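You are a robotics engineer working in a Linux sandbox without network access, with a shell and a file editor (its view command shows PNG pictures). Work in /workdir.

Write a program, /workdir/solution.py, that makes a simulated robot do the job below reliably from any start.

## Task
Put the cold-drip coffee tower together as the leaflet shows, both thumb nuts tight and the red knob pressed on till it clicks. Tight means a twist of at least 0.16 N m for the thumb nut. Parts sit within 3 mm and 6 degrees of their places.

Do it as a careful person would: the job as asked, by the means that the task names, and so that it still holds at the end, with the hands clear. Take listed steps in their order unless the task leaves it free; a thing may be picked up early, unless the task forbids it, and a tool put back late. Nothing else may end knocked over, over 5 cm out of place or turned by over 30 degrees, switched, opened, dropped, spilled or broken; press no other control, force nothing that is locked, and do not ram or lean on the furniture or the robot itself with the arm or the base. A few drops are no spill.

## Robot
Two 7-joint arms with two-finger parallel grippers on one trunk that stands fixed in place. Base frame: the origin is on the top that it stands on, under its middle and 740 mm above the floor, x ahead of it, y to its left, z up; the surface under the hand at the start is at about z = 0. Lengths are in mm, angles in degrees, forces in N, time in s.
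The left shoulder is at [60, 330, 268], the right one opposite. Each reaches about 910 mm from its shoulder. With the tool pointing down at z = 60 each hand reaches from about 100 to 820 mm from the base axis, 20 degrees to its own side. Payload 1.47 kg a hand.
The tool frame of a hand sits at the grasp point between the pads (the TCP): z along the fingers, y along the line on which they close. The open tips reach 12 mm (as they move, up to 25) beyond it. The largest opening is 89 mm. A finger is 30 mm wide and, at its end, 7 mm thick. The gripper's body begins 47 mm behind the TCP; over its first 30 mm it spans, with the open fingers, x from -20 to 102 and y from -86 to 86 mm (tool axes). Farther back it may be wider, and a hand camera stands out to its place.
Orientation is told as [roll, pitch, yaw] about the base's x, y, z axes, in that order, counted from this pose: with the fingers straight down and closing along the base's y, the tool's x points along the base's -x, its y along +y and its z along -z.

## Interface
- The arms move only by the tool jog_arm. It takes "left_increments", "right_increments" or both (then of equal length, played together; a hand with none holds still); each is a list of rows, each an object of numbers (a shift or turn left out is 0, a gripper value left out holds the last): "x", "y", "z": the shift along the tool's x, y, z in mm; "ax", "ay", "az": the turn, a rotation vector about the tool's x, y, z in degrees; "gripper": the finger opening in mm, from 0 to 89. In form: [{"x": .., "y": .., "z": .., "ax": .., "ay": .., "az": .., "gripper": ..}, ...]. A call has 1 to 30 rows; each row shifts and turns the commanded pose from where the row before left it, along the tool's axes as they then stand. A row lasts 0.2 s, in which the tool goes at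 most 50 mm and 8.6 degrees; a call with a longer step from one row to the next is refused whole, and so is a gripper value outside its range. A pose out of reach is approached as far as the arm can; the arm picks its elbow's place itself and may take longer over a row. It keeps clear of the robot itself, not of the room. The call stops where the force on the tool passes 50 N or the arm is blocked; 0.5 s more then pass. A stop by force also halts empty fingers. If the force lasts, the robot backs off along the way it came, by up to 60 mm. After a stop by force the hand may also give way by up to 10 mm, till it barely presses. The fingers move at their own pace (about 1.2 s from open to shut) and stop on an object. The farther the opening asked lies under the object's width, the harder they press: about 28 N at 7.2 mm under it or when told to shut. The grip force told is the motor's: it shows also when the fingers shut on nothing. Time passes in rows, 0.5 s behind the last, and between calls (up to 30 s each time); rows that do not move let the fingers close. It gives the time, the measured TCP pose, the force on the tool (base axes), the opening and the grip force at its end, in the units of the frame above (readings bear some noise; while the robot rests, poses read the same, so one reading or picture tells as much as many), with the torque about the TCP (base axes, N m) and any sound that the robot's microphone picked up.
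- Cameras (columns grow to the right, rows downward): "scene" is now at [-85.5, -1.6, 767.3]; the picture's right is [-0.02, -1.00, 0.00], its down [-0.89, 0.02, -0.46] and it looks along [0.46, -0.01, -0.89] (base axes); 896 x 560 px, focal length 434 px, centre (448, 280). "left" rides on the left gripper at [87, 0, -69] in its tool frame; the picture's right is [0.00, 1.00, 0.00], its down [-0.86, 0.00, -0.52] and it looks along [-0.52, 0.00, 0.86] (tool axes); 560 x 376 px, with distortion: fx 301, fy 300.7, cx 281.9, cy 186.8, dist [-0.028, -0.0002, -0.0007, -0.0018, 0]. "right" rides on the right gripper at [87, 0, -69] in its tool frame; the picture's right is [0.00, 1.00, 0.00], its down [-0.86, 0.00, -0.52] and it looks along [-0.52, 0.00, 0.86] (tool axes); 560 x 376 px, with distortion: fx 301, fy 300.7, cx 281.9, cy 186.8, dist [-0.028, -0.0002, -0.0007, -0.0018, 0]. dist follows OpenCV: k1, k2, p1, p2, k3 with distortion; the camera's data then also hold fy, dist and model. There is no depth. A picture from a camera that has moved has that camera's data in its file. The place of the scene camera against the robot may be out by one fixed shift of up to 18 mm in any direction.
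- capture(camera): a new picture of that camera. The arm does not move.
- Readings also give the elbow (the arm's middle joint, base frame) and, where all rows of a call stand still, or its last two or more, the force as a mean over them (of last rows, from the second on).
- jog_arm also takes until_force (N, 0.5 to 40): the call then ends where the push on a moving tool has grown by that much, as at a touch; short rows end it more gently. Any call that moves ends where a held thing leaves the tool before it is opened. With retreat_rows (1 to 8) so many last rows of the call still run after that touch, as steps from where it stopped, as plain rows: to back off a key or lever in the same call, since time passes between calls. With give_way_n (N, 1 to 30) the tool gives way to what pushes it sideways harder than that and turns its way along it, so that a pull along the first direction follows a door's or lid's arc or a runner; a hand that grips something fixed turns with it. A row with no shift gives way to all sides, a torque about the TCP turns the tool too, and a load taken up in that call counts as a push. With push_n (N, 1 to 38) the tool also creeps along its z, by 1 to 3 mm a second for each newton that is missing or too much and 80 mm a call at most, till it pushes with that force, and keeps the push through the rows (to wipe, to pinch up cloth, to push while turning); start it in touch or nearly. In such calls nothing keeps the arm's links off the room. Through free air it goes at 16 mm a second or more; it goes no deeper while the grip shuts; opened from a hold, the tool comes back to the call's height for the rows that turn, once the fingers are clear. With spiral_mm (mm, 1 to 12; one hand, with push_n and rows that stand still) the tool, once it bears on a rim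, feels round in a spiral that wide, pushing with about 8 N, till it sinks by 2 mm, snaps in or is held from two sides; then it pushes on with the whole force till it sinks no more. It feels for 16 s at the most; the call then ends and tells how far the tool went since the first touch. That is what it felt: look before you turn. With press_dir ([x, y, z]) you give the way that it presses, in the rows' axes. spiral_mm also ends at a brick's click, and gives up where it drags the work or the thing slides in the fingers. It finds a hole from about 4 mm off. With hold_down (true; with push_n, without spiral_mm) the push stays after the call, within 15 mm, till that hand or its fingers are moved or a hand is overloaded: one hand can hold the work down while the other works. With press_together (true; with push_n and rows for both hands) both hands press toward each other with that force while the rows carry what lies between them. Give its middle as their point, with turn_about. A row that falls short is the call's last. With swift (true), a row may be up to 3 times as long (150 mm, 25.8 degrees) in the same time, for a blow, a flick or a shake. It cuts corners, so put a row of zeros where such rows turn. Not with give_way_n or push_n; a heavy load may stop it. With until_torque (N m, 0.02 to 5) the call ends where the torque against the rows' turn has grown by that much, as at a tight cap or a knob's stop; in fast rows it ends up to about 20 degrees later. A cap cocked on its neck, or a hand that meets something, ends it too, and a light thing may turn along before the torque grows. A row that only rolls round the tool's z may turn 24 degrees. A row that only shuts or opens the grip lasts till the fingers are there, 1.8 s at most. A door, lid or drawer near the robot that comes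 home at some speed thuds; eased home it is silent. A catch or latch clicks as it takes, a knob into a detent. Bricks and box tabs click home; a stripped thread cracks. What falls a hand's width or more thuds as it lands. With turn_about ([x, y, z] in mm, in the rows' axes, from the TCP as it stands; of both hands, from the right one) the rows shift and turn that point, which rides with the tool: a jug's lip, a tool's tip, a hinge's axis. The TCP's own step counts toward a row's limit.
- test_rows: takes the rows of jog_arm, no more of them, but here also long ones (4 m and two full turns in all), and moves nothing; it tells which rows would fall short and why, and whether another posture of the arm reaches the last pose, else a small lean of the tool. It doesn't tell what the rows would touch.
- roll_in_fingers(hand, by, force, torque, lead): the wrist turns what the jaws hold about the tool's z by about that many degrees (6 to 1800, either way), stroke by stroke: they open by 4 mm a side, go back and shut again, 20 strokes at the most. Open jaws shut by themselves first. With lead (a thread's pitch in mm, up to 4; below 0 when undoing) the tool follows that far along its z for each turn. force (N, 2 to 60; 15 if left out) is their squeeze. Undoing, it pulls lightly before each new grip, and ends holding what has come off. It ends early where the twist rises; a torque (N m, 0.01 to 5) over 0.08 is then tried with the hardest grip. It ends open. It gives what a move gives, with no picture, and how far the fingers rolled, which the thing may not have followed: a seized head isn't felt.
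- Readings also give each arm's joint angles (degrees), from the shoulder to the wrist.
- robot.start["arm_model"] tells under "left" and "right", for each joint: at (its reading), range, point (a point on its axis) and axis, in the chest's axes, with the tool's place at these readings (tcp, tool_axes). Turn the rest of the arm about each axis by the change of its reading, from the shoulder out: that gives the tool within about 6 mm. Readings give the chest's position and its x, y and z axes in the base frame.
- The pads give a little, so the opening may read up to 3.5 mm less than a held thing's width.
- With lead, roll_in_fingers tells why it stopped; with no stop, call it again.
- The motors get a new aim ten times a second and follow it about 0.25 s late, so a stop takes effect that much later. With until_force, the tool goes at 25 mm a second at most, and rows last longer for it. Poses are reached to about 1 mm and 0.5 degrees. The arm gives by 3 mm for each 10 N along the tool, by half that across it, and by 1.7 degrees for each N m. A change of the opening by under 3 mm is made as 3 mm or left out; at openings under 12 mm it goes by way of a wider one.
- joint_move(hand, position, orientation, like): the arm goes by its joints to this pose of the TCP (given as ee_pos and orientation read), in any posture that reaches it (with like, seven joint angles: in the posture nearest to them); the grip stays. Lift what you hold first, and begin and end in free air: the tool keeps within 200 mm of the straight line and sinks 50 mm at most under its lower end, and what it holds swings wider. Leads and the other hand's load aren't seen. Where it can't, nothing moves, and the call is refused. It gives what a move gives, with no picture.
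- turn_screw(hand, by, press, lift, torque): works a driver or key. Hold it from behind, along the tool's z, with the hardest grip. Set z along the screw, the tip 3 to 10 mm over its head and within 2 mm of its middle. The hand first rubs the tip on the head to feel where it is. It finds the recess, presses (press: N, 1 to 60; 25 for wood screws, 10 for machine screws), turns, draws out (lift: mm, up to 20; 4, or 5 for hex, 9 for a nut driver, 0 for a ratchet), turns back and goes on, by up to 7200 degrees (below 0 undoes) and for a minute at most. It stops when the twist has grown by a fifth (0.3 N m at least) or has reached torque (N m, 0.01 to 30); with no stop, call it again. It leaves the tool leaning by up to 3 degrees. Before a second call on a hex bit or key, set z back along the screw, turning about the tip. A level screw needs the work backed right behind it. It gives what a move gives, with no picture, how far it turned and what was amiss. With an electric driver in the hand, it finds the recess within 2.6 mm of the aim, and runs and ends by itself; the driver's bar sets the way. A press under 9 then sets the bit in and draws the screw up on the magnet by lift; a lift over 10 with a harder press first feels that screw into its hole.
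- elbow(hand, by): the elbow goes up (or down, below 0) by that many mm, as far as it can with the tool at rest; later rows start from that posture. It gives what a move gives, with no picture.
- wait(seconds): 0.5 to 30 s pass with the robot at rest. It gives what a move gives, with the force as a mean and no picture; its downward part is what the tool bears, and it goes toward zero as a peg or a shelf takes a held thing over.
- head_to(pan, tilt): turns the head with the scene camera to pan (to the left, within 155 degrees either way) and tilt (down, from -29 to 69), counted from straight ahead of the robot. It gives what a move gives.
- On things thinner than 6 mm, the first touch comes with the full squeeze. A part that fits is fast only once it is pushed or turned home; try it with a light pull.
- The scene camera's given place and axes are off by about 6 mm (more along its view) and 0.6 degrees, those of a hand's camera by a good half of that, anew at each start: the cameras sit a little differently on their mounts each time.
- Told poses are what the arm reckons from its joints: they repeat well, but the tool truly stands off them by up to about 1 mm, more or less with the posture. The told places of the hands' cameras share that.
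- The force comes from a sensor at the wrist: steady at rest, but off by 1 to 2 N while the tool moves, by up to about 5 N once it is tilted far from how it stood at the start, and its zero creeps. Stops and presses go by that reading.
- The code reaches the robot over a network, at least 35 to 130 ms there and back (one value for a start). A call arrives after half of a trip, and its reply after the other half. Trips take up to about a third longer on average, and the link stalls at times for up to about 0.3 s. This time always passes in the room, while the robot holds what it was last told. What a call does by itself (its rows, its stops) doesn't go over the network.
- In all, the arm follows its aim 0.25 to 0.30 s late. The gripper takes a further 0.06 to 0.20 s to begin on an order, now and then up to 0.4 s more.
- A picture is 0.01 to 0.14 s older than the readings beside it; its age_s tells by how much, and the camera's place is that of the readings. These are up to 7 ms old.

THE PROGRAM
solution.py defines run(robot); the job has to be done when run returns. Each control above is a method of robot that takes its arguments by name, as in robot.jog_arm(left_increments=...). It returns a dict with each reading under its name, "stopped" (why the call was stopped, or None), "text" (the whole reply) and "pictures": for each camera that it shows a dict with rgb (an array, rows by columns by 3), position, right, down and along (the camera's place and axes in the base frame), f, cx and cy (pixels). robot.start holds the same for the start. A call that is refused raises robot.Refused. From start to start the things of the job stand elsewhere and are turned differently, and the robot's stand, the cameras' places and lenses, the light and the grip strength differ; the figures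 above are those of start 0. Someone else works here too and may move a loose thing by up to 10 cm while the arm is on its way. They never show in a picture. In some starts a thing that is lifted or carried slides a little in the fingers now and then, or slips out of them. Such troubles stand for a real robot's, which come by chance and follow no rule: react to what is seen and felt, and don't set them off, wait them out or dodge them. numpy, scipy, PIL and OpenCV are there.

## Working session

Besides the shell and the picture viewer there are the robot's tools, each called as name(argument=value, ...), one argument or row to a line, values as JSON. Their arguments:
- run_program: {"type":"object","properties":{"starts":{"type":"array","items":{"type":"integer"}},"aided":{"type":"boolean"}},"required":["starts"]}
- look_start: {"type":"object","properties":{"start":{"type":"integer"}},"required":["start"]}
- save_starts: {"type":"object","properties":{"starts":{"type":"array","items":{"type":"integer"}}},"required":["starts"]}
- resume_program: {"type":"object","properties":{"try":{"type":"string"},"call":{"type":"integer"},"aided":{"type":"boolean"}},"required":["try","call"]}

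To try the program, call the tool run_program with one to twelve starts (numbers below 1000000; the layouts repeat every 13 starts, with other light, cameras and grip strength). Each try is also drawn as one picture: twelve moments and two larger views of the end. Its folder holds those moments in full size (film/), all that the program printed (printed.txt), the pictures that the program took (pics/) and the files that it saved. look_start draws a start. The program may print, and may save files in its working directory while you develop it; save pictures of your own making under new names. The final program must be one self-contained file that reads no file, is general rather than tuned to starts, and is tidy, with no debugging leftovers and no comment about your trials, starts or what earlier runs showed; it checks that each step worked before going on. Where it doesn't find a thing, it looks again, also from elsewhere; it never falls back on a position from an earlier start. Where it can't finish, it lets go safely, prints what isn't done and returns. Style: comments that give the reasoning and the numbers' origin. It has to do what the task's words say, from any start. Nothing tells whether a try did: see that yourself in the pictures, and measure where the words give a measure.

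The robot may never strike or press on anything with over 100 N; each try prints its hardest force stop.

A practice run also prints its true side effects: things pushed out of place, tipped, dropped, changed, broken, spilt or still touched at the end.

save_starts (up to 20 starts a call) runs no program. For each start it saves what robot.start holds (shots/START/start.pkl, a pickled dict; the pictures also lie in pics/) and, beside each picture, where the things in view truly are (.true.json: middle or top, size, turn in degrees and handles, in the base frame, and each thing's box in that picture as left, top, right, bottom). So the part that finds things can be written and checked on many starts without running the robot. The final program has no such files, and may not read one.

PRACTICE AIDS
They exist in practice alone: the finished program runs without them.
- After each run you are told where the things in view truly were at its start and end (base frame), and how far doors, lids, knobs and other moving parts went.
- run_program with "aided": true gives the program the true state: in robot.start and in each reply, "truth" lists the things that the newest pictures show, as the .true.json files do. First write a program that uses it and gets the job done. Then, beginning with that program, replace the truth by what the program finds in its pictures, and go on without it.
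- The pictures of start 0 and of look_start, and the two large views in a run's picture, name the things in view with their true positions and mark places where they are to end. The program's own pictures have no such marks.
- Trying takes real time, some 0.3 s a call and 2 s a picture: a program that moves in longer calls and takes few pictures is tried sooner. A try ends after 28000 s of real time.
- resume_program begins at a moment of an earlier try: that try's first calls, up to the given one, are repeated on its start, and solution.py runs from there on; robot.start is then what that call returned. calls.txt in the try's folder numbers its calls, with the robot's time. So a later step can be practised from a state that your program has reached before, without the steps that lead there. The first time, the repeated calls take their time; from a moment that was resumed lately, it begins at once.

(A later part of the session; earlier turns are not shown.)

```bash
cd /workdir; ls; ls src dev; wc -l src/*.py; cat build.sh
```

```text
__pycache__
build.sh
dev
pics
runs
shots
solution.py
src
start0
tmp
dev:
base.py
colstat.py
hook.py
maps.py
t_cal.py
t_dims.py
t_parts.py
t_plan.py
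t_search.py
v.py
viz.py
wire.py
x_self.py

src:
00_head.py
10_shapes.py
20_view.py
30_search.py
40_arm.py
50_cell.py
60_survey.py
70_plan.py
80_job.py
   68 src/00_head.py
  181 src/10_shapes.py
  266 src/20_view.py
   95 src/30_search.py
  194 src/40_arm.py
  125 src/50_cell.py
  181 src/60_survey.py
  135 src/70_plan.py
  316 src/80_job.py
 1561 total
#!/bin/sh
# sh build.sh [dev]
cd /workdir
if [ "$1" = dev ]; then cat src/*.py dev/hook.py > solution.py; else cat src/*.py | python3 dev/strip.py > solution.py; fi
python3 -m py_compile solution.py
```

```bash
cd /workdir; cat src/00_head.py src/10_shapes.py
```

```text
"""Assembles the cold-drip coffee tower."""

import collections
import functools
import itertools

import cv2
import numpy as np
from scipy.spatial import ConvexHull
from scipy.spatial.transform import Rotation

UP = np.array([0.0, 0.0, 1.0])
DOWN = np.diag([-1.0, 1.0, -1.0])  # the tool's axes at roll = pitch = yaw = 0
SEE_THROUGH = ("glass", "blue")


def heading(degrees):
    a = np.radians(degrees)
    return np.stack([np.cos(a), np.sin(a), np.zeros_like(a)], -1)


def bearing(v):
    return float(np.degrees(np.arctan2(v[1], v[0])))


def wrap(degrees, period=360):
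    return (degrees + period / 2) % period - period / 2


def turn(vector):
    """The rotation matrix of a rotation vector in degrees."""
    return cv2.Rodrigues(np.radians(np.asarray(vector, float)))[0]


def turn_z(degrees):
    return turn(UP * degrees)


def turn_vector(R):
    return Rotation.from_matrix(R).as_rotvec(degrees=True)


def unit(v):
    return v / np.maximum(np.linalg.norm(v, axis=-1, keepdims=True), 1e-9)


def flat(v):
    """A vector's level part."""
    return np.asarray(v, float) * (1, 1, 0)


def length(v):
    return float(np.linalg.norm(v))


def tool_axes(camera, tilt=0.0):
    """The tool's axes with the fingers down and the camera on the side of that
    bearing; `tilt` swings the fingertips toward the camera's side."""
    return turn_z(camera + 180) @ DOWN @ turn((0, tilt, 0))


def camera_side(R):
    """The bearing of the hand's camera; the closing line gives it at any tilt."""
    return bearing(R[:, 1]) + 90


class Trouble(Exception):
    """Something did not go as planned."""


# ---------------------------------------------------------------- shapes

class Solid:
    """An upright prism in its thing's frame: a rectangle of half sizes `half`
    grown by the radius r (r_top at the top), so a cylinder if half is zero.
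    `holes` are (x, radius) pairs on its long axis; one sees `through` some."""

    def __init__(self, colour, z0, z1, r, r_top=None, half=(0, 0), at=(0, 0), holes=(), through=False):
        self.colour, self.z0, self.z1, self.holes, self.through = colour, z0, z1, holes, through
        self.r0, self.r1 = r, r if r_top is None else r_top
        self.half, self.at = np.array(half, float), np.array(at, float)

    def distance(self, pts):
        """Signed distance of points from the surface, below 0 inside."""
        xy = pts[..., :2] - self.at
        z = pts[..., 2]
        q = np.abs(xy) - self.half
        side = np.linalg.norm(np.maximum(q, 0), axis=-1) + np.minimum(q.max(-1), 0)
        side = side - np.interp(z, (self.z0, self.z1), (self.r0, self.r1))
        for x, r in self.holes:
            side = np.maximum(side, r - np.hypot(xy[..., 0] - x, xy[..., 1]))
        lid = np.maximum(self.z0 - z, z - self.z1)
        outside = np.hypot(np.maximum(side, 0), np.maximum(lid, 0))
        return outside + np.minimum(np.maximum(side, lid), 0)

    def outline(self, top, step):
        """Points about `step` apart round the top or foot, and their outward normals."""
        r, z = (self.r1, self.z1) if top else (self.r0, self.z0)
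        n = max(2, int(r * np.pi / 2 / step + 0.5))
        signs = np.array([(1, 1), (-1, 1), (-1, -1), (1, -1), (1, 1)]) * self.half
        pts, normals = [], []
        for k in range(4):
            arc = heading(90 * (k + (np.arange(n) + 0.5) / n))
            m = int(np.linalg.norm(signs[k + 1] - signs[k]) / step)
            along = (np.arange(m)[:, None] + 0.5) / max(m, 1)
            side = np.tile(heading(90 * (k + 1)), (m, 1))
            core = np.vstack([np.tile(signs[k], (n, 1)), signs[k] + along * (signs[k + 1] - signs[k])])
            normals.append(np.vstack([arc, side]))
            pts.append(np.c_[core + self.at, np.full(n + m, z)] + r * normals[-1])
        return np.vstack(pts), np.vstack(normals)

    def hole_outline(self, hole, top, step):
        """Points round a hole's upper or lower rim, and their normals into the hole."""
        x, r = hole
        n = max(16, int(2 * np.pi * r / step))
        out = heading(360 * np.arange(n) / n)
        return np.r_[self.at + (x, 0), self.z1 if top else self.z0] + r * out, -out


def post(x):
    return [Solid("brass", 22.4, 24, 11.2, at=(x, 0)), Solid("brass", 24, 118.3, 7.75, at=(x, 0)),
            Solid("brass", 118.3, 195.5, 5.35, at=(x, 0)), Solid("brass", 195.5, 216.3, 2.93, at=(x, 0))]


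def board(colour, holes):
    """A shelf: 10 mm thick, but its outline is that of the 9.3 mm under the chamfer."""
    return [Solid(colour, 0, 9.3, 8, half=(67, 21), holes=holes, through=True)]


# The kit's sizes, measured in close views from the hand cameras. Every thing's
# frame has its origin under the middle of its foot, x along its length.
POST_X = 58.0
SHAPES = {
    "base": [Solid("black", 0, 22.4, 1, half=(84, 54), holes=[(0, 30)])] + post(-POST_X) + post(POST_X),
    "carafe": [Solid("glass", 0, 28.4, 29), Solid("green", 28.4, 34.9, 29.2, holes=[(0, 28.5)]),
               Solid("glass", 34.9, 41.3, 29.2), Solid("glass", 41.3, 51, 29.2, 22.3),
               Solid("glass", 51, 62, 22.5, holes=[(0, 19.7)])],
    "funnel": [Solid("black", 0, 7, 18.5), Solid("black", 7, 17, 24)],
    "walnut": board("brown", [(-POST_X, 6.1), (0, 21.9), (POST_X, 6.1)]),
    "cylinder": [Solid("glass", 0, 29.5, 21), Solid("red", 29.5, 39.7, 26, holes=[(0, 21)]),
                 Solid("glass", 39.7, 58, 21.2, holes=[(0, 18.8)])],
    "filter": [Solid("white", 0, 2, 17), Solid("white", 2, 72, 3)],
    "dish": [Solid("brass", 0, 6, 17), Solid("brass", 6, 15, 23)],
    "beech": board("beech", [(-POST_X, 3.6), (0, 14.8), (POST_X, 3.6)]),
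    "nut": [Solid("brass", 0, 5, 7.5), Solid("brass", 5, 15, 11.7), Solid("brass", 15, 18, 8.5, 4)],
    "tank": [Solid("blue", 0, 20, 14), Solid("blue", 20, 78, 28, holes=[(0, 25.5)])],
    "valve": [Solid("brass", 0, 8, 3), Solid("brass", 8, 30, 7), Solid("brass", 30, 34, 12),
              Solid("brass", 34, 98, 4), Solid("brass", 98, 108, 2.5)],
    "lid": [Solid("brown", 0, 7, 24), Solid("brown", 7, 15, 28, holes=[(0, 4.6)])],
    "knob": [Solid("red", 0, 3, 8, 10), Solid("red", 3, 13, 10), Solid("red", 13, 16, 10, 8)],
    "holder": [Solid("beech", 0, 32, 2, half=(60, 28), holes=[(-25, 15)])],
    # The leaflet leans back on a prop; steps of a staircase stand for its slope.
    "leaflet": [Solid("white", 22 * k, 22 * k + 22, 1, half=(209, 95 - 8 * k), at=(0, 8 * k)) for k in range(12)],
    # The robot's own camera mast: pedestal, plate and the pole that leans back.
    "mast": [Solid("black", 0, 50, 51), Solid("black", 50, 84, 38),
             Solid("black", 84, 101, 4, half=(85, 21), at=(-22, 0))]
            + [Solid("black", z, z + 100, 16, half=(16, 0), at=(16 - 0.13 * z, 0)) for z in range(101, 601, 100)],
    # The flange and column under one of its shoulders.
    "column": [Solid("white", 0, 15, 64), Solid("white", 15, 200, 48), Solid("white", 200, 330, 70)],
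}


class Thing:
    """A shape at a place: position `p` of its foot and rotation `R`."""

    def __init__(self, kind, p, yaw=0.0, R=None, solids=None):
        self.kind, self.p = kind, np.array(p, float)
        self.R = turn_z(yaw) if R is None else R
        self.solids = solids or SHAPES[kind]
        self.height = max(s.z1 for s in self.solids)
        self.is_round = not any(s.half.any() for s in self.solids)
        self.radius = max(np.linalg.norm(np.abs(s.at) + s.half) + max(s.r0, s.r1) for s in self.solids)

    @property
    def yaw(self):
        return bearing(self.R[:, 0])

    def world(self, pts):
        return np.asarray(pts, float) @ self.R.T + self.p

    def local(self, pts):
        return (np.asarray(pts, float) - self.p) @ self.R

    def moved(self, p, R=None):
        return Thing(self.kind, p, R=self.R if R is None else R, solids=self.solids)

    def seen_from(self, p, R):
        """The thing in the frame of a tool at that pose."""
        return self.moved((self.p - p) @ R, R.T @ self.R)

    def carried_by(self, p, R):
        """The reverse: a thing given in a tool's frame, with the tool at that pose."""
        return self.moved(p + R @ self.p, R @ self.R)

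    def distance(self, pts, clear=False, exact=40):
        """Signed distance of world points, a lower bound beyond `exact` mm.
        With `clear`, glass counts as air."""
        local = self.local(pts)
        rough = np.maximum(np.hypot(local[..., 0], local[..., 1]) - self.radius, local[..., 2] - self.height)
        near = rough < exact
        if near.any():
            found = [s.distance(local[near]) for s in self.solids if not (clear and s.colour in SEE_THROUGH)]
            rough[near] = np.min(found, axis=0) if found else exact
        return rough

    def rims(self):
        """World points round the top and foot of each of its solids."""
        return self.world(np.vstack([s.outline(top, 6)[0] for s in self.solids for top in (False, True)]))


def tip_reach(opening):
    """How far the fingertips stand beyond the TCP (found by touching the table)."""
    return float(np.interp(opening, (0, 15, 30, 45, 60, 75, 89), (24.4, 25.3, 25.0, 23.8, 21.1, 17.5, 12.6)))


def fingers(p, R, opening):
    """The two fingers of a hand at that pose, as a thing that hides others."""
    tip = tip_reach(opening)
    solids = []
    for side in (-1, 1):
        solids += [Solid("black", tip - 12, tip, 0.5, half=(15.5, 3.5), at=(0, side * (opening / 2 + 3.5))),
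                   Solid("black", tip - 42, tip - 10, 0.5, half=(15.5, 7.5), at=(0, side * (opening / 2 + 7.5))),
                   Solid("black", -70, tip - 38, 0.5, half=(15.5, 18), at=(0, side * (opening / 2 + 20)))]
    return Thing("fingers", p, R=R, solids=solids)


def box(x, y, z):
    """Points 5 mm apart over the faces of a box, given as three (from, to) pairs."""
    ticks = [np.linspace(a, b, int(abs(b - a) / 5) + 2) for a, b in (x, y, z)]
    pts = np.stack(np.meshgrid(*ticks), -1).reshape(-1, 3)
    return pts[((pts == pts.min(0)) | (pts == pts.max(0))).any(1)]


@functools.lru_cache(maxsize=None)
def hand_points(opening):
    """The hand's skin in its tool frame, as measured in the other hand's pictures."""
    tip, inner = tip_reach(opening), opening / 2
    knuckle = np.interp(opening, (0, 24, 58, 89), (56, 65, 79, 87))
    knuckle_z = tip - np.interp(opening, (0, 24, 58, 89), (62, 67, 74, 80))
    half = [box((-15.5, 15.5), (inner, inner + 7.5), (tip - 11, tip)),
            box((-16, 16), (inner, inner + 15), (tip - 45, tip - 10))]
    for share in np.linspace(0, 1, 9):
        y, z = inner + 17 + share * (knuckle - inner - 17), tip - 45 + share * (knuckle_z - tip + 45)
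        half += [box((-8, 8), (y - 4, y), (z - 4, z + 3))]
    half += [box((-8, 8), (52, knuckle), (knuckle_z - 20, knuckle_z))]
    body = [box((-x, x), (-53, 53), z) for x, z in ((21, (-77, -47)), (30, (-105, -77)), (37, (-160, -105)))]
    camera = [box((-57, -30), (-18, 18), (-121, -79)), box((78, 114), (-14, 14), (-102, -66))]
    camera += [box((x, x + 4), (-6, 6), (0.62 * x - 152, 0.62 * x - 136)) for x in range(37, 80, 6)]
    return np.vstack(half + [pts * (1, -1, 1) for pts in half] + body + camera)
```

```bash
cd /workdir; cat src/80_job.py
```

```text
# ---------------------------------------------------------------- the job

TOUCH = 4.0  # N; the wrist's reading wanders by 1 to 2 N on the move
PUSH = 12.0  # N; enough for a part's chamfer to shove the arm aside by a millimetre
TIGHT = 0.24  # N m; 0.16 is asked, and the wrist's reading is good to about 0.03
NUT_DOWN = 206.0  # mm; the foot of a nut that bears on the beech shelf
# Where to try next when a part stands on a rim, in mm along and across the fingers' faces.
PECKS = ((0, 0), (0, 0), (0.7, 0), (-0.7, 0), (0, 0.7), (0, -0.7), (1.4, 0), (-1.4, 0), (0, 1.3), (0, -1.3))


class Job(Planner):
    """Takes the parts up and puts the tower together."""

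    # ------------------------------------------------------------ taking up and setting down

    def check_grip(self, arm):
        """The pads give by up to 3.5 mm; if the fingers are closer, the part is gone."""
        if arm.opening < STEP_OF[arm.held.kind].width - 3.5:
            kind, arm.held = arm.held.kind, None
            raise Trouble(f"the {kind} slipped out of the fingers")

    def approach(self, thing, grasp):
        """Brings the open hand over a part and has a close look at it and its neighbours."""
        arm = grasp.arm
        self.travel(arm, *way_out(thing, grasp)[-1])
        arm.grip(grasp.opening)
        view = self.look(arm)
        views = [view, self.overview()]
        for other in self.loose + self.tower[:1]:
            if other.kind != "leaflet" and self.is_gone(other, views):
                raise Trouble(f"the {other.kind} is no longer where it was")
        found, = fit([off_by(thing, 8, 4)], [view], self.things(thing), reaches=(12, 9, 6, 3, 2, 2))
        note("hover", found, thing.p, thing.yaw)
        if found < 0.4:
            self.loose.remove(thing)
            raise Trouble(f"the {thing.kind} doesn't show where it was expected")
        for other in self.loose:
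            if other is not thing and other.kind != "leaflet" and length(other.p - thing.p) < other.radius + 130:
                self.refine(other, [view])

    def pick(self, thing, grasp):
        arm, width = grasp.arm, STEP_OF[thing.kind].width
        self.approach(thing, grasp)
        if not thing.is_round:
            grasp = grasp._replace(camera=grasp.camera + wrap(thing.yaw - grasp.camera, 180))
        way = way_out(thing, grasp)
        arm.go(way[-1:])
        try:
            arm.go(way[-2::-1], step=5, touch=TOUCH)
            arm.grip(width - 10)
            if abs(arm.opening - width + 0.5) > 2.5:
                raise Trouble(f"the fingers didn't close on the {thing.kind}")
            found, = fit([off_by(thing, 3, 2)], [self.look(arm)], self.things(thing), reaches=(6, 3, 2, 2))
            arm.held, arm.grasp, arm.taken_from = thing.seen_from(*arm.pose), grasp, thing
            note("held", found, arm.held.p, arm.opening)
            self.loose.remove(thing)
            arm.move(way[1:], step=15)
            self.check_grip(arm)
        except Trouble:
            arm.grip(grasp.opening)
            arm.move(way[-1:], step=15)
            raise

    def pose_for(self, arm, goal, camera):
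        """The tool's pose that stands the held part upright on the goal, the camera near that bearing."""
        part, R = arm.held.carried_by(*arm.pose), arm.pose[1]
        swing = wrap(camera - camera_side(R))
        if not part.is_round:
            swing += wrap(goal.yaw - part.yaw - swing, 180)
        R = turn(np.degrees(np.cross(turn_z(swing) @ part.R[:, 2], UP))) @ turn_z(swing) @ R
        return goal.p - R @ arm.held.p, R

    def find_in_hand(self, arm, view):
        """Looks how the part lies in the fingers now."""
        self.check_grip(arm)
        part = arm.held.carried_by(*arm.pose)
        found, = fit([(part, (1, 1, 0.3, 0.3, 0.3, 0 if part.is_round else 1))], [view], self.things(), reaches=(4, 3, 2, 2))
        held = part.seen_from(*arm.pose)
        note("in hand", found, held.p - arm.held.p, turn_vector(held.R @ arm.held.R.T))
        arm.held = held

    def put_down(self, arm, goal, grasp):
        """Stands the held part on the table, or the valve in its holder."""
        way = way_out(goal, grasp)
        self.travel(arm, *way[-1])
        view = self.look(arm)
        self.find_in_hand(arm, view)
        p, R = self.pose_for(arm, goal, grasp.camera)
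        arm.go([(q + p - way[0][0], R) for q, _ in way[:0:-1]], step=5, touch=TOUCH)
        arm.move([(p - 6 * UP, R)], step=1.5, touch=TOUCH)
        part, arm.held = arm.held.carried_by(*arm.pose), None
        note("put down", part.p, goal.p)
        arm.grip(grasp.opening)
        self.loose.append(Thing(part.kind, flat(part.p) + goal.p[2] * UP, part.yaw))
        arm.go([(q + p - way[0][0], R) for q, _ in way[1:]], step=15)

    def fetch(self, step):
        """Gets a part into a hand, in a grip from which it can go into the tower."""
        for _ in range(5):
            seat = self.seat_of(step)
            choice = [t for t in self.loose if t.kind == step.kind]
            if not choice:
                raise Trouble(f"the {step.kind} is nowhere to be seen")
            thing = min(choice, key=lambda t: length(t.p - seat.p))
            other = self.in_the_way(thing)
            plan = None if other else self.plan(thing, seat)
            if plan is None:
                other = other or self.blocker(thing)
                if other:
                    thing, seat = other, None
                plan = self.plan(thing, seat) or self.plan(thing, seat, least=0.0)
            if plan is None:
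                raise Trouble(f"no hand can get at the {thing.kind}")
            grasp, direct = plan
            self.tried[thing.kind, grasp.arm, grasp.tilt] += 1
            note("plan", thing.kind, grasp.arm.side, grasp[2:], grasp.score, direct)
            self.pick(thing, grasp)
            if direct:
                return grasp.arm
            self.put_down(grasp.arm, *self.free_spot(thing.kind, grasp, seat))
        raise Trouble(f"the {step.kind} can't be gripped as the tower needs it")

    # ------------------------------------------------------------ fitting

    def find_tower(self, view, but=()):
        """Looks where the base is; the parts on it go with it."""
        base = self.base
        riders = [t.seen_from(base.p, base.R) for t in self.tower[1:]]
        found, = fit([(base, (3, 3, 0.3, 0.1, 0.1, 1))], [view], self.things(base) + list(but), reaches=(6, 4, 3, 2, 2))
        # It stands on the table: what the fit gives for height and lean is only noise.
        base.p, base.R = flat(base.p), turn_z(base.yaw)
        for part, rider in zip(self.tower[1:], riders):
            moved = rider.carried_by(base.p, base.R)
            part.p, part.R = moved.p, moved.R
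        note("tower", found, base.p, base.yaw)
        return found

    def measure(self, step, arm, close=True):
        """Looks where the tower and the held part are, in one and the same
        picture, so that the errors of arm and camera fall out."""
        view = self.look(arm)
        self.find_in_hand(arm, view)
        part = arm.held.carried_by(*arm.pose)
        self.find_tower(view, [part])
        onto = next(t for t in self.tower if t.kind == step.onto)
        if onto is not self.base and close:
            before = onto.p
            seen, = fit([(onto, (1, 1, 0.2, 0.1, 0.1, 0 if onto.is_round else 0.3))], [view], self.things(onto) + [part], reaches=(4, 3, 2, 2))
            note("onto", seen, onto.p - before)

    def line_up(self, arm, goal, above):
        """Brings the held part's foot to `above` mm over the goal, within 0.3 mm.

        The motors take no step under 1 mm or half a degree, so the hand backs off
        by more than that and comes again, which lands anew to about 0.25 mm."""
        for attempt in range(9):
            part = arm.held.carried_by(*arm.pose)
            miss = goal.p + above * UP - part.p
            twist = 0.0 if part.is_round else wrap(goal.yaw - part.yaw, 180)
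            if length(miss[:2]) + POST_X * abs(np.radians(twist)) / 2 < 0.3 + 0.04 * attempt and abs(miss[2]) < 1.2:
                break
            gain = 1.0 if attempt == 0 else 0.6
            p, R = arm.aim[0] + gain * miss, turn_z(gain * twist) @ arm.aim[1]
            arm.move([(p + (2.5, 2.5, 4), turn_z(0 if part.is_round else 1.5) @ R), (p, R)], rest=2)
        note("  line", attempt, miss, twist)

    def insert(self, step, arm, camera):
        """Lowers the held part into its seat; where it stands on a rim, lifts it and tries beside."""
        above = step.entry + 3
        for along, across in PECKS:
            self.measure(step, arm)
            seat = self.seat_of(step)
            goal = seat.moved(seat.p + along * heading(camera) + across * heading(camera + 90))
            p, R = self.pose_for(arm, goal, camera)
            arm.move([(p + above * UP, R)], rest=2)
            self.line_up(arm, goal, above)
            touched = arm.shift(-12 * UP, step=1.0, touch=PUSH)
            if not touched:
                touched = arm.shift(-(above - 5) * UP, step=1.5, touch=PUSH)
            self.check_grip(arm)
            left = arm.held.carried_by(*arm.pose).p[2] - seat.p[2]
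            note("down", touched, left, arm.pose[0] - p, arm.reading("force"), arm.reading("wrist_torque"))
            if left < 2.5:
                return
            above = max(left, step.entry if left > step.entry - 3 else 0) + 3
            arm.shift(7 * UP)
        raise Trouble(f"the {step.kind} doesn't go into its seat")

    def place(self, step, arm):
        seat = self.seat_of(step)
        grasp = self.best_side(seat, arm, arm.grasp.tilt, arm.grasp.shift, in_tower=True)
        note("place", grasp[2:], grasp.score)
        if not np.isfinite(grasp.score):
            raise Trouble(f"the hand has no room to bring the {step.kind} in")
        high = self.over_tower(seat)
        p, R = self.pose_for(arm, seat, grasp.camera)
        self.travel(arm, p + high * UP, R)
        self.measure(step, arm, close=False)
        p, R = self.pose_for(arm, self.seat_of(step), grasp.camera)
        arm.go([(p + high * UP, R)])
        try:
            arm.go([(p + (step.entry + 9) * UP, R)], step=5, touch=TOUCH)
            self.insert(step, arm, grasp.camera)
            part = arm.held.carried_by(*arm.pose)
            if step.kind == "nut":
                self.tighten(arm, part)
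            if step.kind == "knob":
                self.press_on(arm, part)
            arm.held = None
            self.tower.append(part)
        finally:
            if not arm.held:
                arm.grip(grasp.opening)
            arm.move([(flat(arm.aim[0]) + (p[2] + high + 10) * UP, arm.aim[1])], step=15)
        view = self.look(arm)
        self.find_tower(view)
        found, = fit([(part, (2, 2, 1, 0.5, 0.5, 0 if part.is_round else 1))], [view], self.things(part), reaches=(5, 3, 2, 2))
        note("check", found, self.base.local(part.p))

    def twist(self, arm):
        self.link("wait", seconds=0.5)
        return float(arm.reading("wrist_torque")[2])

    def tighten(self, arm, nut):
        """Runs a nut down in strokes of the wrist, and pulls it up to the torque."""
        step = STEP_OF["nut"]
        around = bearing(nut.p - arm.shoulder)
        p, R = flat(nut.p) + (NUT_DOWN + 5.5 + tip_reach(step.width)) * UP, tool_axes(around + 120)
        arm.held = None
        arm.grip(step.width + 10)
        arm.shift(35 * UP, step=10)
        arm.swing(arm.solve(p + 35 * UP, R))
        arm.go([(p + 4 * UP, R)], step=5, touch=TOUCH)
        for stroke in range(16):
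            if stroke:
                arm.grip(step.width + 10)
                arm.roll(arm.polar(*arm.aim)[2] - 120)
            arm.move([(p + (2, 2, 4), R), (p, R)], rest=2)
            arm.grip(step.width - 10)
            zero = self.twist(arm)
            note("grip", arm.opening, arm.pose[0] - p, arm.reading("force"), arm.reading("wrist_torque"))
            stopped = arm.roll(240, sink=1.5, step=8, torque=0.1)
            note("stroke", stroke, stopped, arm.polar(*arm.pose)[2], self.twist(arm) - zero, arm.pose[0] - p, arm.reading("force"), arm.reading("wrist_torque"))
            if stopped:
                for _ in range(30):
                    got = self.twist(arm) - zero
                    note("pull", got, arm.polar(*arm.pose)[2])
                    if abs(got) > TIGHT:
                        nut.p[2] = NUT_DOWN
                        return
                    if arm.polar(*arm.pose)[2] < -140:
                        break
                    arm.roll(3)
        raise Trouble("the nut doesn't come tight")

    def press_on(self, arm, knob):
        for _ in range(12):
            arm.shift(-1.5 * UP, step=1)
            note("press", self.link.now["text"][-500:-130], arm.held.carried_by(*arm.pose).p, arm.reading("force"))
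            if "click" in self.link.now["text"] or abs(arm.reading("force")[2]) > 42:
                break
        knob.p[2] = 277

    # ------------------------------------------------------------ the whole

    def put_back(self):
        """Stands whatever a hand holds where it is safe."""
        for arm in self.arms:
            if arm.held and arm.opening < STEP_OF[arm.held.kind].width - 3.5:
                arm.held = None
            if arm.held and arm.held.kind == "valve":
                self.put_down(arm, arm.taken_from, arm.grasp)
            elif arm.held:
                self.put_down(arm, *self.free_spot(arm.held.kind, arm.grasp))

    def fell_into_seat(self, step):
        """A part that slipped out over the tower may have fallen where it belongs."""
        seat = self.seat_of(step)
        arm = min(self.arms, key=lambda a: abs(length(seat.p - a.shoulder) - 450))
        over = flat(seat.p) + (seat.p[2] + self.over_tower(seat) + 60) * UP
        views = self.look_from(arm, [(over, tool_axes(bearing(seat.p - arm.shoulder) + twist)) for twist in (-60, 60)])
        part = seat.moved(seat.p)
        found, = fit([(part, (2, 2, 2, 2, 2, 0 if part.is_round else 1))], views, self.things(), reaches=(5, 3, 2, 2))
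        note("seat?", found, part.p - seat.p, turn_vector(part.R @ seat.R.T))
        if found > 0.5 and length(part.p - seat.p) < 2 and part.R[2, 2] > np.cos(np.radians(3)) and step.kind not in ("nut", "knob"):
            self.tower.append(part)
            return True
        return False

    def run(self):
        self.get_bearings()
        for step in STEPS:
            for attempt in range(5):
                try:
                    if attempt:
                        self.put_back()
                        if self.missing([step.kind]) and self.fell_into_seat(step):
                            break
                        self.survey()
                    self.place(step, self.fetch(step))
                    self.tried.clear()
                    break
                except Trouble as trouble:
                    note("TROUBLE", trouble)
                    print(f"{step.kind}: {trouble}")
                    if "nowhere" in str(trouble): return
            else:
                return
        for arm in self.arms:
            self.park(arm)


def run(robot):
    Job(robot).run()
```

```bash
cd /workdir; cat src/20_view.py src/30_search.py
```

```text
# ---------------------------------------------------------------- pictures

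# Colours as log(red/green), log(blue/green) and log(brightness), each counted
# from the table's own, which takes out the light and the camera's colour cast:
# middle and spread, as sampled from the parts.
COLOURS = {
    "table": ((0.0, 0.0, -0.1), (0.035, 0.035, 0.35)),
    "glass": ((0.065, 0.085, 0.0), (0.035, 0.035, 0.2)),
    "white": ((0.19, 0.10, 0.2), (0.05, 0.06, 0.25)),
    "black": ((0.19, 0.13, -1.0), (0.09, 0.09, 0.4)),
    "brown": ((0.52, -0.10, -0.75), (0.12, 0.09, 0.3)),
    "beech": ((0.46, -0.29, -0.1), (0.08, 0.08, 0.25)),
    "brass": ((0.47, -0.95, -0.55), (0.14, 0.35, 0.5)),
    "red": ((1.15, 0.0, -0.45), (0.28, 0.15, 0.3)),
    "green": ((-0.12, 0.0, -0.4), (0.03, 0.04, 0.2)),
    "blue": ((-0.05, 0.27, -0.2), (0.08, 0.08, 0.22)),
}
TABLE_RGB = np.array([120.0, 145.0, 127.0])


class View:
    """A picture with its camera's pose (`eye`, and `axes` as columns)."""

    def __init__(self, picture, near=()):
        self.rgb = picture["rgb"]
        self.size = np.array(self.rgb.shape[1::-1])
        self.told_eye = np.array(picture["position"], float)
        told = np.array([picture[k] for k in ("right", "down", "along")], float).T
        self.told_axes = Rotation.from_matrix(told).as_matrix()
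        self.told_focal = np.array([picture["f"], picture.get("fy", picture["f"])], float)
        self.centre = np.array([picture["cx"], picture["cy"]], float)
        self.dist = np.array(picture.get("dist", np.zeros(5)), float)
        self.near = list(near)  # the robot's own parts that hide things
        self.correct(np.zeros(7))
        self.classify()

    def correct(self, mount):
        """Applies a mount error: shift (mm) and turn (degrees) in the camera's
        own axes, and the focal length's error (percent)."""
        self.eye = self.told_eye + self.told_axes @ mount[:3]
        self.axes = self.told_axes @ turn(mount[3:6])
        self.focal = self.told_focal * (1 + mount[6] / 100)

    def classify(self):
        """Balances the picture on the green table and gives each pixel's odds for each colour."""
        soft = cv2.GaussianBlur(self.rgb.astype(np.float32), (0, 0), 0.7) + 6
        few = cv2.resize(soft, None, fx=0.25, fy=0.25, interpolation=cv2.INTER_AREA).reshape(-1, 3)
        u, v = np.log(few[:, 0] / few[:, 1]), np.log(few[:, 2] / few[:, 1])
        green = (u + v < -0.17) & (u < -0.05) & (v < 0) & (v > -0.35) & (few[:, 1] > 60)
        table = np.median(few[green], axis=0) if green.sum() > 50 else TABLE_RGB
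        self.even = (self.rgb * (TABLE_RGB / table)).astype(np.float32)
        log = np.log(soft / table.astype(np.float32))
        self.tint = np.dstack([log[..., 0] - log[..., 1], log[..., 2] - log[..., 1], log.mean(2)])
        odds = {}
        for name, (middle, spread) in COLOURS.items():
            off = (self.tint - np.float32(middle)) / np.float32(spread)
            odds[name] = (1 + np.einsum("ijk,ijk->ij", off, off) / 6) ** -4.5
        total = sum(odds.values()) + 0.002
        self.odds = {name: o / total for name, o in odds.items()}

    def project(self, pts):
        cam = (np.asarray(pts, float) - self.eye) @ self.axes
        depth = np.maximum(cam[..., 2], 1.0)
        # The clip keeps points far outside the picture from folding back into it.
        x, y = np.clip(cam[..., 0] / depth, -2.2, 2.2), np.clip(cam[..., 1] / depth, -2.2, 2.2)
        k1, k2, p1, p2, k3 = self.dist
        r = x * x + y * y
        gain = 1 + r * (k1 + r * (k2 + r * k3))
        bent = np.stack([x * gain + 2 * p1 * x * y + p2 * (r + 2 * x * x),
                         y * gain + p1 * (r + 2 * y * y) + 2 * p2 * x * y], -1)
        return bent * self.focal + self.centre

    def on_level(self, px, z):
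        """Where the rays of pixels meet the level z."""
        px = (np.asarray(px, float).reshape(-1, 1, 2) - self.centre) / self.focal
        rays = np.c_[cv2.undistortPoints(px, np.eye(3), self.dist)[:, 0], np.ones(len(px))] @ self.axes.T
        return self.eye + rays * ((z - self.eye[2]) / np.minimum(rays[:, 2], -1e-3))[:, None]

    def shows(self, px, margin=0):
        return np.all((px >= margin) & (px <= self.size - 1 - margin), axis=-1)

    def sample(self, image, px):
        px = px.astype(np.float32)
        return cv2.remap(image, px[..., 0], px[..., 1], cv2.INTER_LINEAR, borderMode=cv2.BORDER_REPLICATE)

    def uncovered(self, things):
        """A picture that is 0 where these things or the robot's own show, else 1."""
        mask = np.ones(self.size[::-1], np.uint8)
        for thing in things + self.near:
            for solid in thing.solids:
                pts = thing.world(np.vstack([solid.outline(top, 12)[0] for top in (False, True)]))
                pts = pts[(pts - self.eye) @ self.axes[:, 2] > 15]
                if len(pts) > 2:
                    cv2.fillConvexPoly(mask, cv2.convexHull(self.project(pts).round().astype(np.int32)), 0)
        return cv2.erode(mask, np.ones((3, 3))).astype(np.float32)

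    def share(self, colour, thing, others):
        """How much of a thing's outline has that colour; 0 if too little of it is in sight."""
        own = (1 - self.uncovered([thing])) * self.uncovered(others)
        return float((self.odds[colour] * own).sum() / max(own.sum(), 60))

    def hidden(self, pts, things, first=1.5):
        """Which points have one of the things between them and the camera."""
        steps = first + np.r_[np.arange(0, 20, 1.5), np.arange(20, 260, 4.0)]
        gap = np.linalg.norm(self.eye - pts, axis=1, keepdims=True)
        way = pts[:, None] + unit(self.eye - pts)[:, None] * np.minimum(steps, gap)[..., None]
        blocked = np.zeros(len(pts), bool)
        for thing in things + self.near:
            blocked |= (thing.distance(way, clear=True) < -0.15).any(1)
        return blocked


# ---------------------------------------------------------------- fine fit on edges

def solid_edges(solid, eye, focal):
    """The edges that a solid shows to an eye, in its thing's frame. Each edge is
    its points, their directions along it, and those away from the solid's face."""
    step = 2 * np.linalg.norm(eye - np.r_[solid.at, solid.z1]) / focal
    slope = (solid.r0 - solid.r1) / (solid.z1 - solid.z0)
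    for top in (False, True):
        p, n = solid.outline(top, step)
        facing = np.einsum("ij,ij->i", unit(n + slope * UP), unit(eye - p))
        # A face seen at a grazing angle mirrors the room, and its two edges get mixed up.
        keep = ((facing < 0) | (solid.colour in SEE_THROUGH)) if top else facing > 0.2
        yield p[keep], np.cross(UP, n[keep]), n[keep]
    if not solid.half.any() and solid.z1 - solid.z0 > 2.5:
        rel = eye - np.r_[solid.at, solid.z0]
        cosine = (solid.r0 - slope * rel[2]) / max(np.hypot(*rel[:2]), 1e-6)
        n = max(1, int((solid.z1 - solid.z0) / step / 2))
        share = (np.arange(n)[:, None] + 0.5) / n
        for side in (-1, 1) if abs(cosine) < 0.95 else ():
            out = heading(bearing(rel) + side * np.degrees(np.arccos(cosine)))
            low = np.r_[solid.at, solid.z0] + solid.r0 * out
            rise = np.r_[solid.at, solid.z1] + solid.r1 * out - low
            yield low + share * rise, np.tile(unit(rise), (n, 1)), np.tile(out, (n, 1))
    for hole, top in itertools.product(solid.holes, (True, False) if solid.through else (True,)):
        p, n = solid.hole_outline(hole, top, step)
        # Of a through hole only the outline counts: its upper rim is chamfered.
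        keep = ((np.einsum("ij,ij->i", n, eye - p) > 0) != top) | (not solid.through)
        yield p[keep], np.cross(UP, n[keep]), n[keep]


def model_edges(thing, view, others):
    """A thing's visible edge points in its own frame, with their normals in the
    picture (pointing off the thing), their solids' numbers and their weights."""
    eye = thing.local(view.eye)
    # The points of one edge err alike, so those of a long edge count less each.
    edges = [(p, along, away, np.full((len(p), 2), (i, min(1, (12 / len(p)) ** 0.5))))
             for i, s in enumerate(thing.solids) for p, along, away in solid_edges(s, eye, view.focal[0]) if len(p)]
    pts, along, away, tags = (np.vstack(column) for column in zip(*edges))
    owner = tags[:, 0].astype(int)
    px = view.project(thing.world(pts))
    normal = unit(view.project(thing.world(pts + 0.1 * along)) - px)[:, ::-1] * (1, -1)
    outward = np.einsum("ij,ij->i", normal, view.project(thing.world(pts + 0.1 * away)) - px)
    normal *= np.sign(outward)[:, None]
    keep = view.shows(px, 4)
    # Behind a point a little off the edge must not lie the same material, or
    # there is no contrast to go by; and the point must see the camera.
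    beside = pts + 0.6 * away
    behind = beside[:, None] + unit(beside - eye)[:, None] * np.r_[0, 2, 4, 7, 10, 14:130:6][:, None]
    colours = np.array([s.colour for s in thing.solids])[owner]
    for i, solid in enumerate(thing.solids):
        same = keep & (colours == solid.colour) & (owner != i)
        if solid.colour not in SEE_THROUGH and same.any():
            keep[same] = (solid.distance(behind[same]) > 0).all(1)
    keep[keep] = ~view.hidden(thing.world(pts[keep] + 0.3 * away[keep]), others + [thing])
    model_edges.away = away[keep]
    return pts[keep], normal[keep], owner[keep], tags[keep, 1]


def measure_edges(view, px, normal, colour, reach):
    """Looks along the normals, `reach` pixels each way, for the border of a
    colour. Gives its offsets and a weight from 0 to 1 for their clearness."""
    steps = np.arange(-reach - 3, reach + 3.01, 0.5)
    line = px[:, None] + normal[:, None] * steps[:, None]
    side = normal[:, None, ::-1] * (1, -1)
    profile = sum(view.sample(view.even, line + k * side) for k in (-1, 0, 1)) / 3
    change = profile[:, 2:] - profile[:, :-2]
    if colour in ("brass", "red", "blue"):
        # Curved, shiny things change in brightness near their border, so a
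        # change along their own colour counts little.
        u, v, _ = COLOURS[colour][0]
        own = unit(TABLE_RGB * np.exp([u, 0, v]))
        change = change - 0.8 * (change @ own)[..., None] * own
    strength = np.linalg.norm(change, axis=2)[:, 3:-3]
    odds = view.sample(view.odds[colour], line)
    border = np.clip(odds[:, :-8] - odds[:, 8:], 0, 1)
    steps = steps[4:-4]
    score = strength * np.exp(-0.5 * (steps / reach) ** 2) * (border + (0.02 if reach > 3 else 0.5))
    rows = np.arange(len(px))[:, None]
    best = np.clip(score.argmax(1), 2, len(steps) - 3)[:, None]
    best = best - 1 + strength[rows, best + np.arange(-1, 2)].argmax(1)[:, None]
    a, b, c = strength[rows, best + np.arange(-1, 2)].T
    peak = (b >= a) & (b >= c)
    offset = steps[best[:, 0]] + 0.25 * np.clip((a - c) / np.minimum(a - 2 * b + c, -1e-6), -1, 1)
    full = 6.0 if colour in SEE_THROUGH else 14.0
    return offset, peak * np.clip(b / full - 0.3, 0, 1)


LAST = []


def fit(free, views, others=(), mount=None, reaches=(9, 6, 3, 2, 2)):
    """Moves things until their edges lie on those of the pictures.

    `free` pairs each thing with how far it may be off: mm along and degrees
    about its own axes. With `mount`, the camera's mount error is fitted too, in
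    place. Gives, for each thing, the share of its edge that was found."""
    spread = np.concatenate([np.asarray(s, float) for _, s in free] + [[4, 4, 4, 0.6, 0.6, 0.6, 0.3]])
    if mount is None:
        spread[-7:] = 0
    total = np.zeros(len(spread))
    if mount is not None:
        total[-7:] = mount
    things = [thing for thing, _ in free]
    for reach in reaches:
        rows, offsets, weights, source = [], [], [], []
        LAST.clear()
        for view, (k, thing) in itertools.product(views, enumerate(things)):
            rest = [t for t in things + list(others) if t is not thing]
            pts, normal, owner, worth = model_edges(thing, view, rest)
            if not len(pts):
                continue
            world = thing.world(pts)
            px = view.project(world)
            offset, weight = np.zeros(len(px)), np.zeros(len(px))
            colours = np.array([thing.solids[i].colour for i in owner])
            for colour in set(colours):
                m = colours == colour
                offset[m], weight[m] = measure_edges(view, px[m], normal[m], colour, reach)
            # How far each point moves along its normal for 1 mm along x, y and z.
            slope = np.stack([np.einsum("ij,ij->i", normal, view.project(world + 0.01 * e) - px) * 100
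                              for e in np.eye(3)], 1)
            row = np.zeros((len(px), len(spread)))
            own = slope @ thing.R
            row[:, 6 * k:6 * k + 6] = np.c_[own, np.radians(np.cross(pts, own))]
            row[:, -7:] = np.c_[-slope @ view.told_axes, -np.radians(np.cross(world - view.eye, slope)) @ view.axes,
                                np.einsum("ij,ij->i", normal, px - view.centre) / 100]
            rows.append(row), offsets.append(offset), weights.append(weight * worth), source.append(np.full(len(px), k))
            LAST.append((view, thing, pts, owner, model_edges.away, own, colours))
        if not rows:
            return [0.0] * len(things)
        rows, offsets, weights, source = map(np.concatenate, (rows, offsets, weights, source))
        # Neighbouring points err alike, so each counts as if it were good to 1.5 px only.
        scaled = rows * spread / 1.5
        prior = np.divide(total, spread, out=np.zeros_like(total), where=spread > 0)
        step = np.zeros(len(spread))
        for cut in np.geomspace(1.5 * reach, max(0.9, 0.4 * reach), 6):
            miss = offsets - rows @ (step * spread)
            w = weights * np.clip(1 - (miss / cut) ** 2, 0, 1) ** 2
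            step = np.linalg.solve(scaled.T @ (scaled * w[:, None]) + np.eye(len(spread)),
                                   scaled.T @ (w * offsets / 1.5) - prior)
        step *= spread
        total += step
        for k, thing in enumerate(things):
            thing.p = thing.p + thing.R @ step[6 * k:6 * k + 3]
            thing.R = thing.R @ turn(step[6 * k + 3:6 * k + 6])
        if mount is not None:
            mount[:] = total[-7:]
            for view in views:
                view.correct(mount)
    found = (np.abs(offsets - rows @ step) < 0.8) & (weights > 0.05)
    fit.last = (rows, offsets - rows @ step, weights, source, spread, total)
    return [float(found[source == k].sum() / max((source == k).sum(), 20)) for k in range(len(things))]


# ---------------------------------------------------------------- search

def cut(colour, z, r, half=(0, 0), holes=()):
    """A level cut through a thing: its colour and height, its outline, and the
    outline of the band round it, in which that colour is not expected."""
    return colour, z, Solid(colour, -1e3, 1e3, r, half=half, holes=holes), Solid(colour, -1e3, 1e3, r + 12, half=half)


def leaflet_cut(z, front):
    """A strip of the leaflet's sloping face; it has a border only at its ends and under its foot."""
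    middle = 0.73 * z - 81
    return ("white", z, Solid("white", -1e3, 1e3, 0, half=(209, 14), at=(0, middle)),
            Solid("white", -1e3, 1e3, 0, half=(270, 14 + front / 2), at=(0, middle - front / 2)))


# What to look for. A tall thing is cut twice: only at its true place do both cuts fit.
CUTS = {
    "leaflet": [leaflet_cut(0, 20), leaflet_cut(0, 20), leaflet_cut(50, 0), leaflet_cut(100, 0)],
    "base": [cut("black", 4, 1, (84, 54)), cut("black", 22, 1, (84, 54))],
    "carafe": [cut("glass", 3, 29), cut("glass", 45, 27), cut("glass", 62, 23)],
    "funnel": [cut("black", 12, 24)],
    "walnut": [cut("brown", 7, 8, (67, 21), [(0, 20)])],
    "cylinder": [cut("red", 35, 26, holes=[(0, 19)])],
    "filter": [cut("white", 1, 17)],
    "dish": [cut("brass", 12, 23)],
    "beech": [cut("beech", 7, 8, (67, 21), [(0, 13)])],
    "nut": [cut("brass", 12, 11.7)],
    "tank": [cut("blue", 21, 28), cut("blue", 77, 28)],
    "lid": [cut("brown", 12, 28)],
    "knob": [cut("red", 7, 10)],
    "holder": [cut("beech", 3, 2, (60, 28)), cut("beech", 31, 2, (60, 28))],
}
CELL = 2.5  # mm; about a pixel of the scene camera


class Map:
    """Pictures laid over each other on the table, within `reach` mm of a middle."""

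    def __init__(self, views, middle=(400, 0), reach=(560, 720)):
        self.views = views
        ticks = [np.arange(m - r, m + r, CELL) for m, r in zip(middle, np.broadcast_to(reach, 2))]
        self.grid = np.stack(np.meshgrid(*ticks, [0.0], indexing="ij"), -1)[:, :, 0]
        self.pixels = {}

    def evidence(self, colour, z, masks):
        """For each cell of the level z: 1 if it has that colour, -1 if one sees the
        table through it, 0 if it is hidden. One view's say is enough for 0.8."""
        if z not in self.pixels:
            coarse = self.grid[::4, ::4] + z * UP
            size = (4 * coarse.shape[1], 4 * coarse.shape[0])
            self.pixels[z] = [cv2.resize(view.project(coarse + (1.5 * CELL, 1.5 * CELL, 0)).astype(np.float32), size)
                              [:self.grid.shape[0], :self.grid.shape[1]] for view in self.views]
        votes = np.zeros(self.grid.shape[:2] + (2,), np.float32)
        for view, px, mask in zip(self.views, self.pixels[z], masks):
            odds = np.dstack([view.odds[colour] * mask, view.odds["table"] * mask])
            votes += cv2.remap(odds, px, None, cv2.INTER_LINEAR)
        return (votes[..., 0] - votes[..., 1]) / (votes.sum(2) + 0.25)

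    @staticmethod
    def patterns(inner, outer, yaw):
        """Weights for the mean inside an outline and for that in the band round it."""
        n = int((length(np.abs(outer.at) + outer.half) + outer.r0) / CELL) + 1
        ticks = CELL * np.arange(-n, n + 1)
        pts = np.stack(np.meshgrid(ticks, ticks, [0.0], indexing="ij"), -1)[:, :, 0] @ turn_z(yaw)
        gap = inner.distance(pts)
        inside = np.clip(0.5 - gap / CELL, 0, 1)
        band = np.clip(np.minimum(gap - 1.5, -outer.distance(pts)) / CELL, 0, 1)
        return np.float32(inside / inside.sum()), np.float32(band / band.sum())

    def best(self, kind, known):
        """The likeliest place for a thing among the known ones, and its score from
        0 to 1: its colour must show inside its outline, and the table round it."""
        thing = Thing(kind, (0, 0, 0))
        masks = [view.uncovered(known) for view in self.views]
        layers = [(self.evidence(colour, z, masks), inner, outer) for colour, z, inner, outer in CUTS[kind]]
        free = np.ones(self.grid.shape[:2], np.float32)
        for other in known:
            # Parts may stand on a shelf, but not in anything else.
            if other.height > 10 or not thing.is_round:
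                free[other.distance(self.grid + 3 * UP) < 5] = 0

        def at_yaw(yaw):
            inside, band = np.mean([[cv2.filter2D(layer, -1, weights, borderType=cv2.BORDER_CONSTANT)
                                     for weights in self.patterns(inner, outer, yaw)]
                                    for layer, inner, outer in layers], axis=0)
            score = free * np.sqrt(np.maximum(inside, 0) * np.maximum(-band, 0))
            return float(score.max()), yaw, np.unravel_index(score.argmax(), score.shape)

        found = at_yaw(0.0)
        if not thing.is_round:
            found = max(map(at_yaw, np.arange(0, 360 if kind == "leaflet" else 180, 10.0)))
            found = max(map(at_yaw, found[1] + np.arange(-4, 4.1, 2)))
        return found[0], Thing(kind, self.grid[found[2]], found[1])
```

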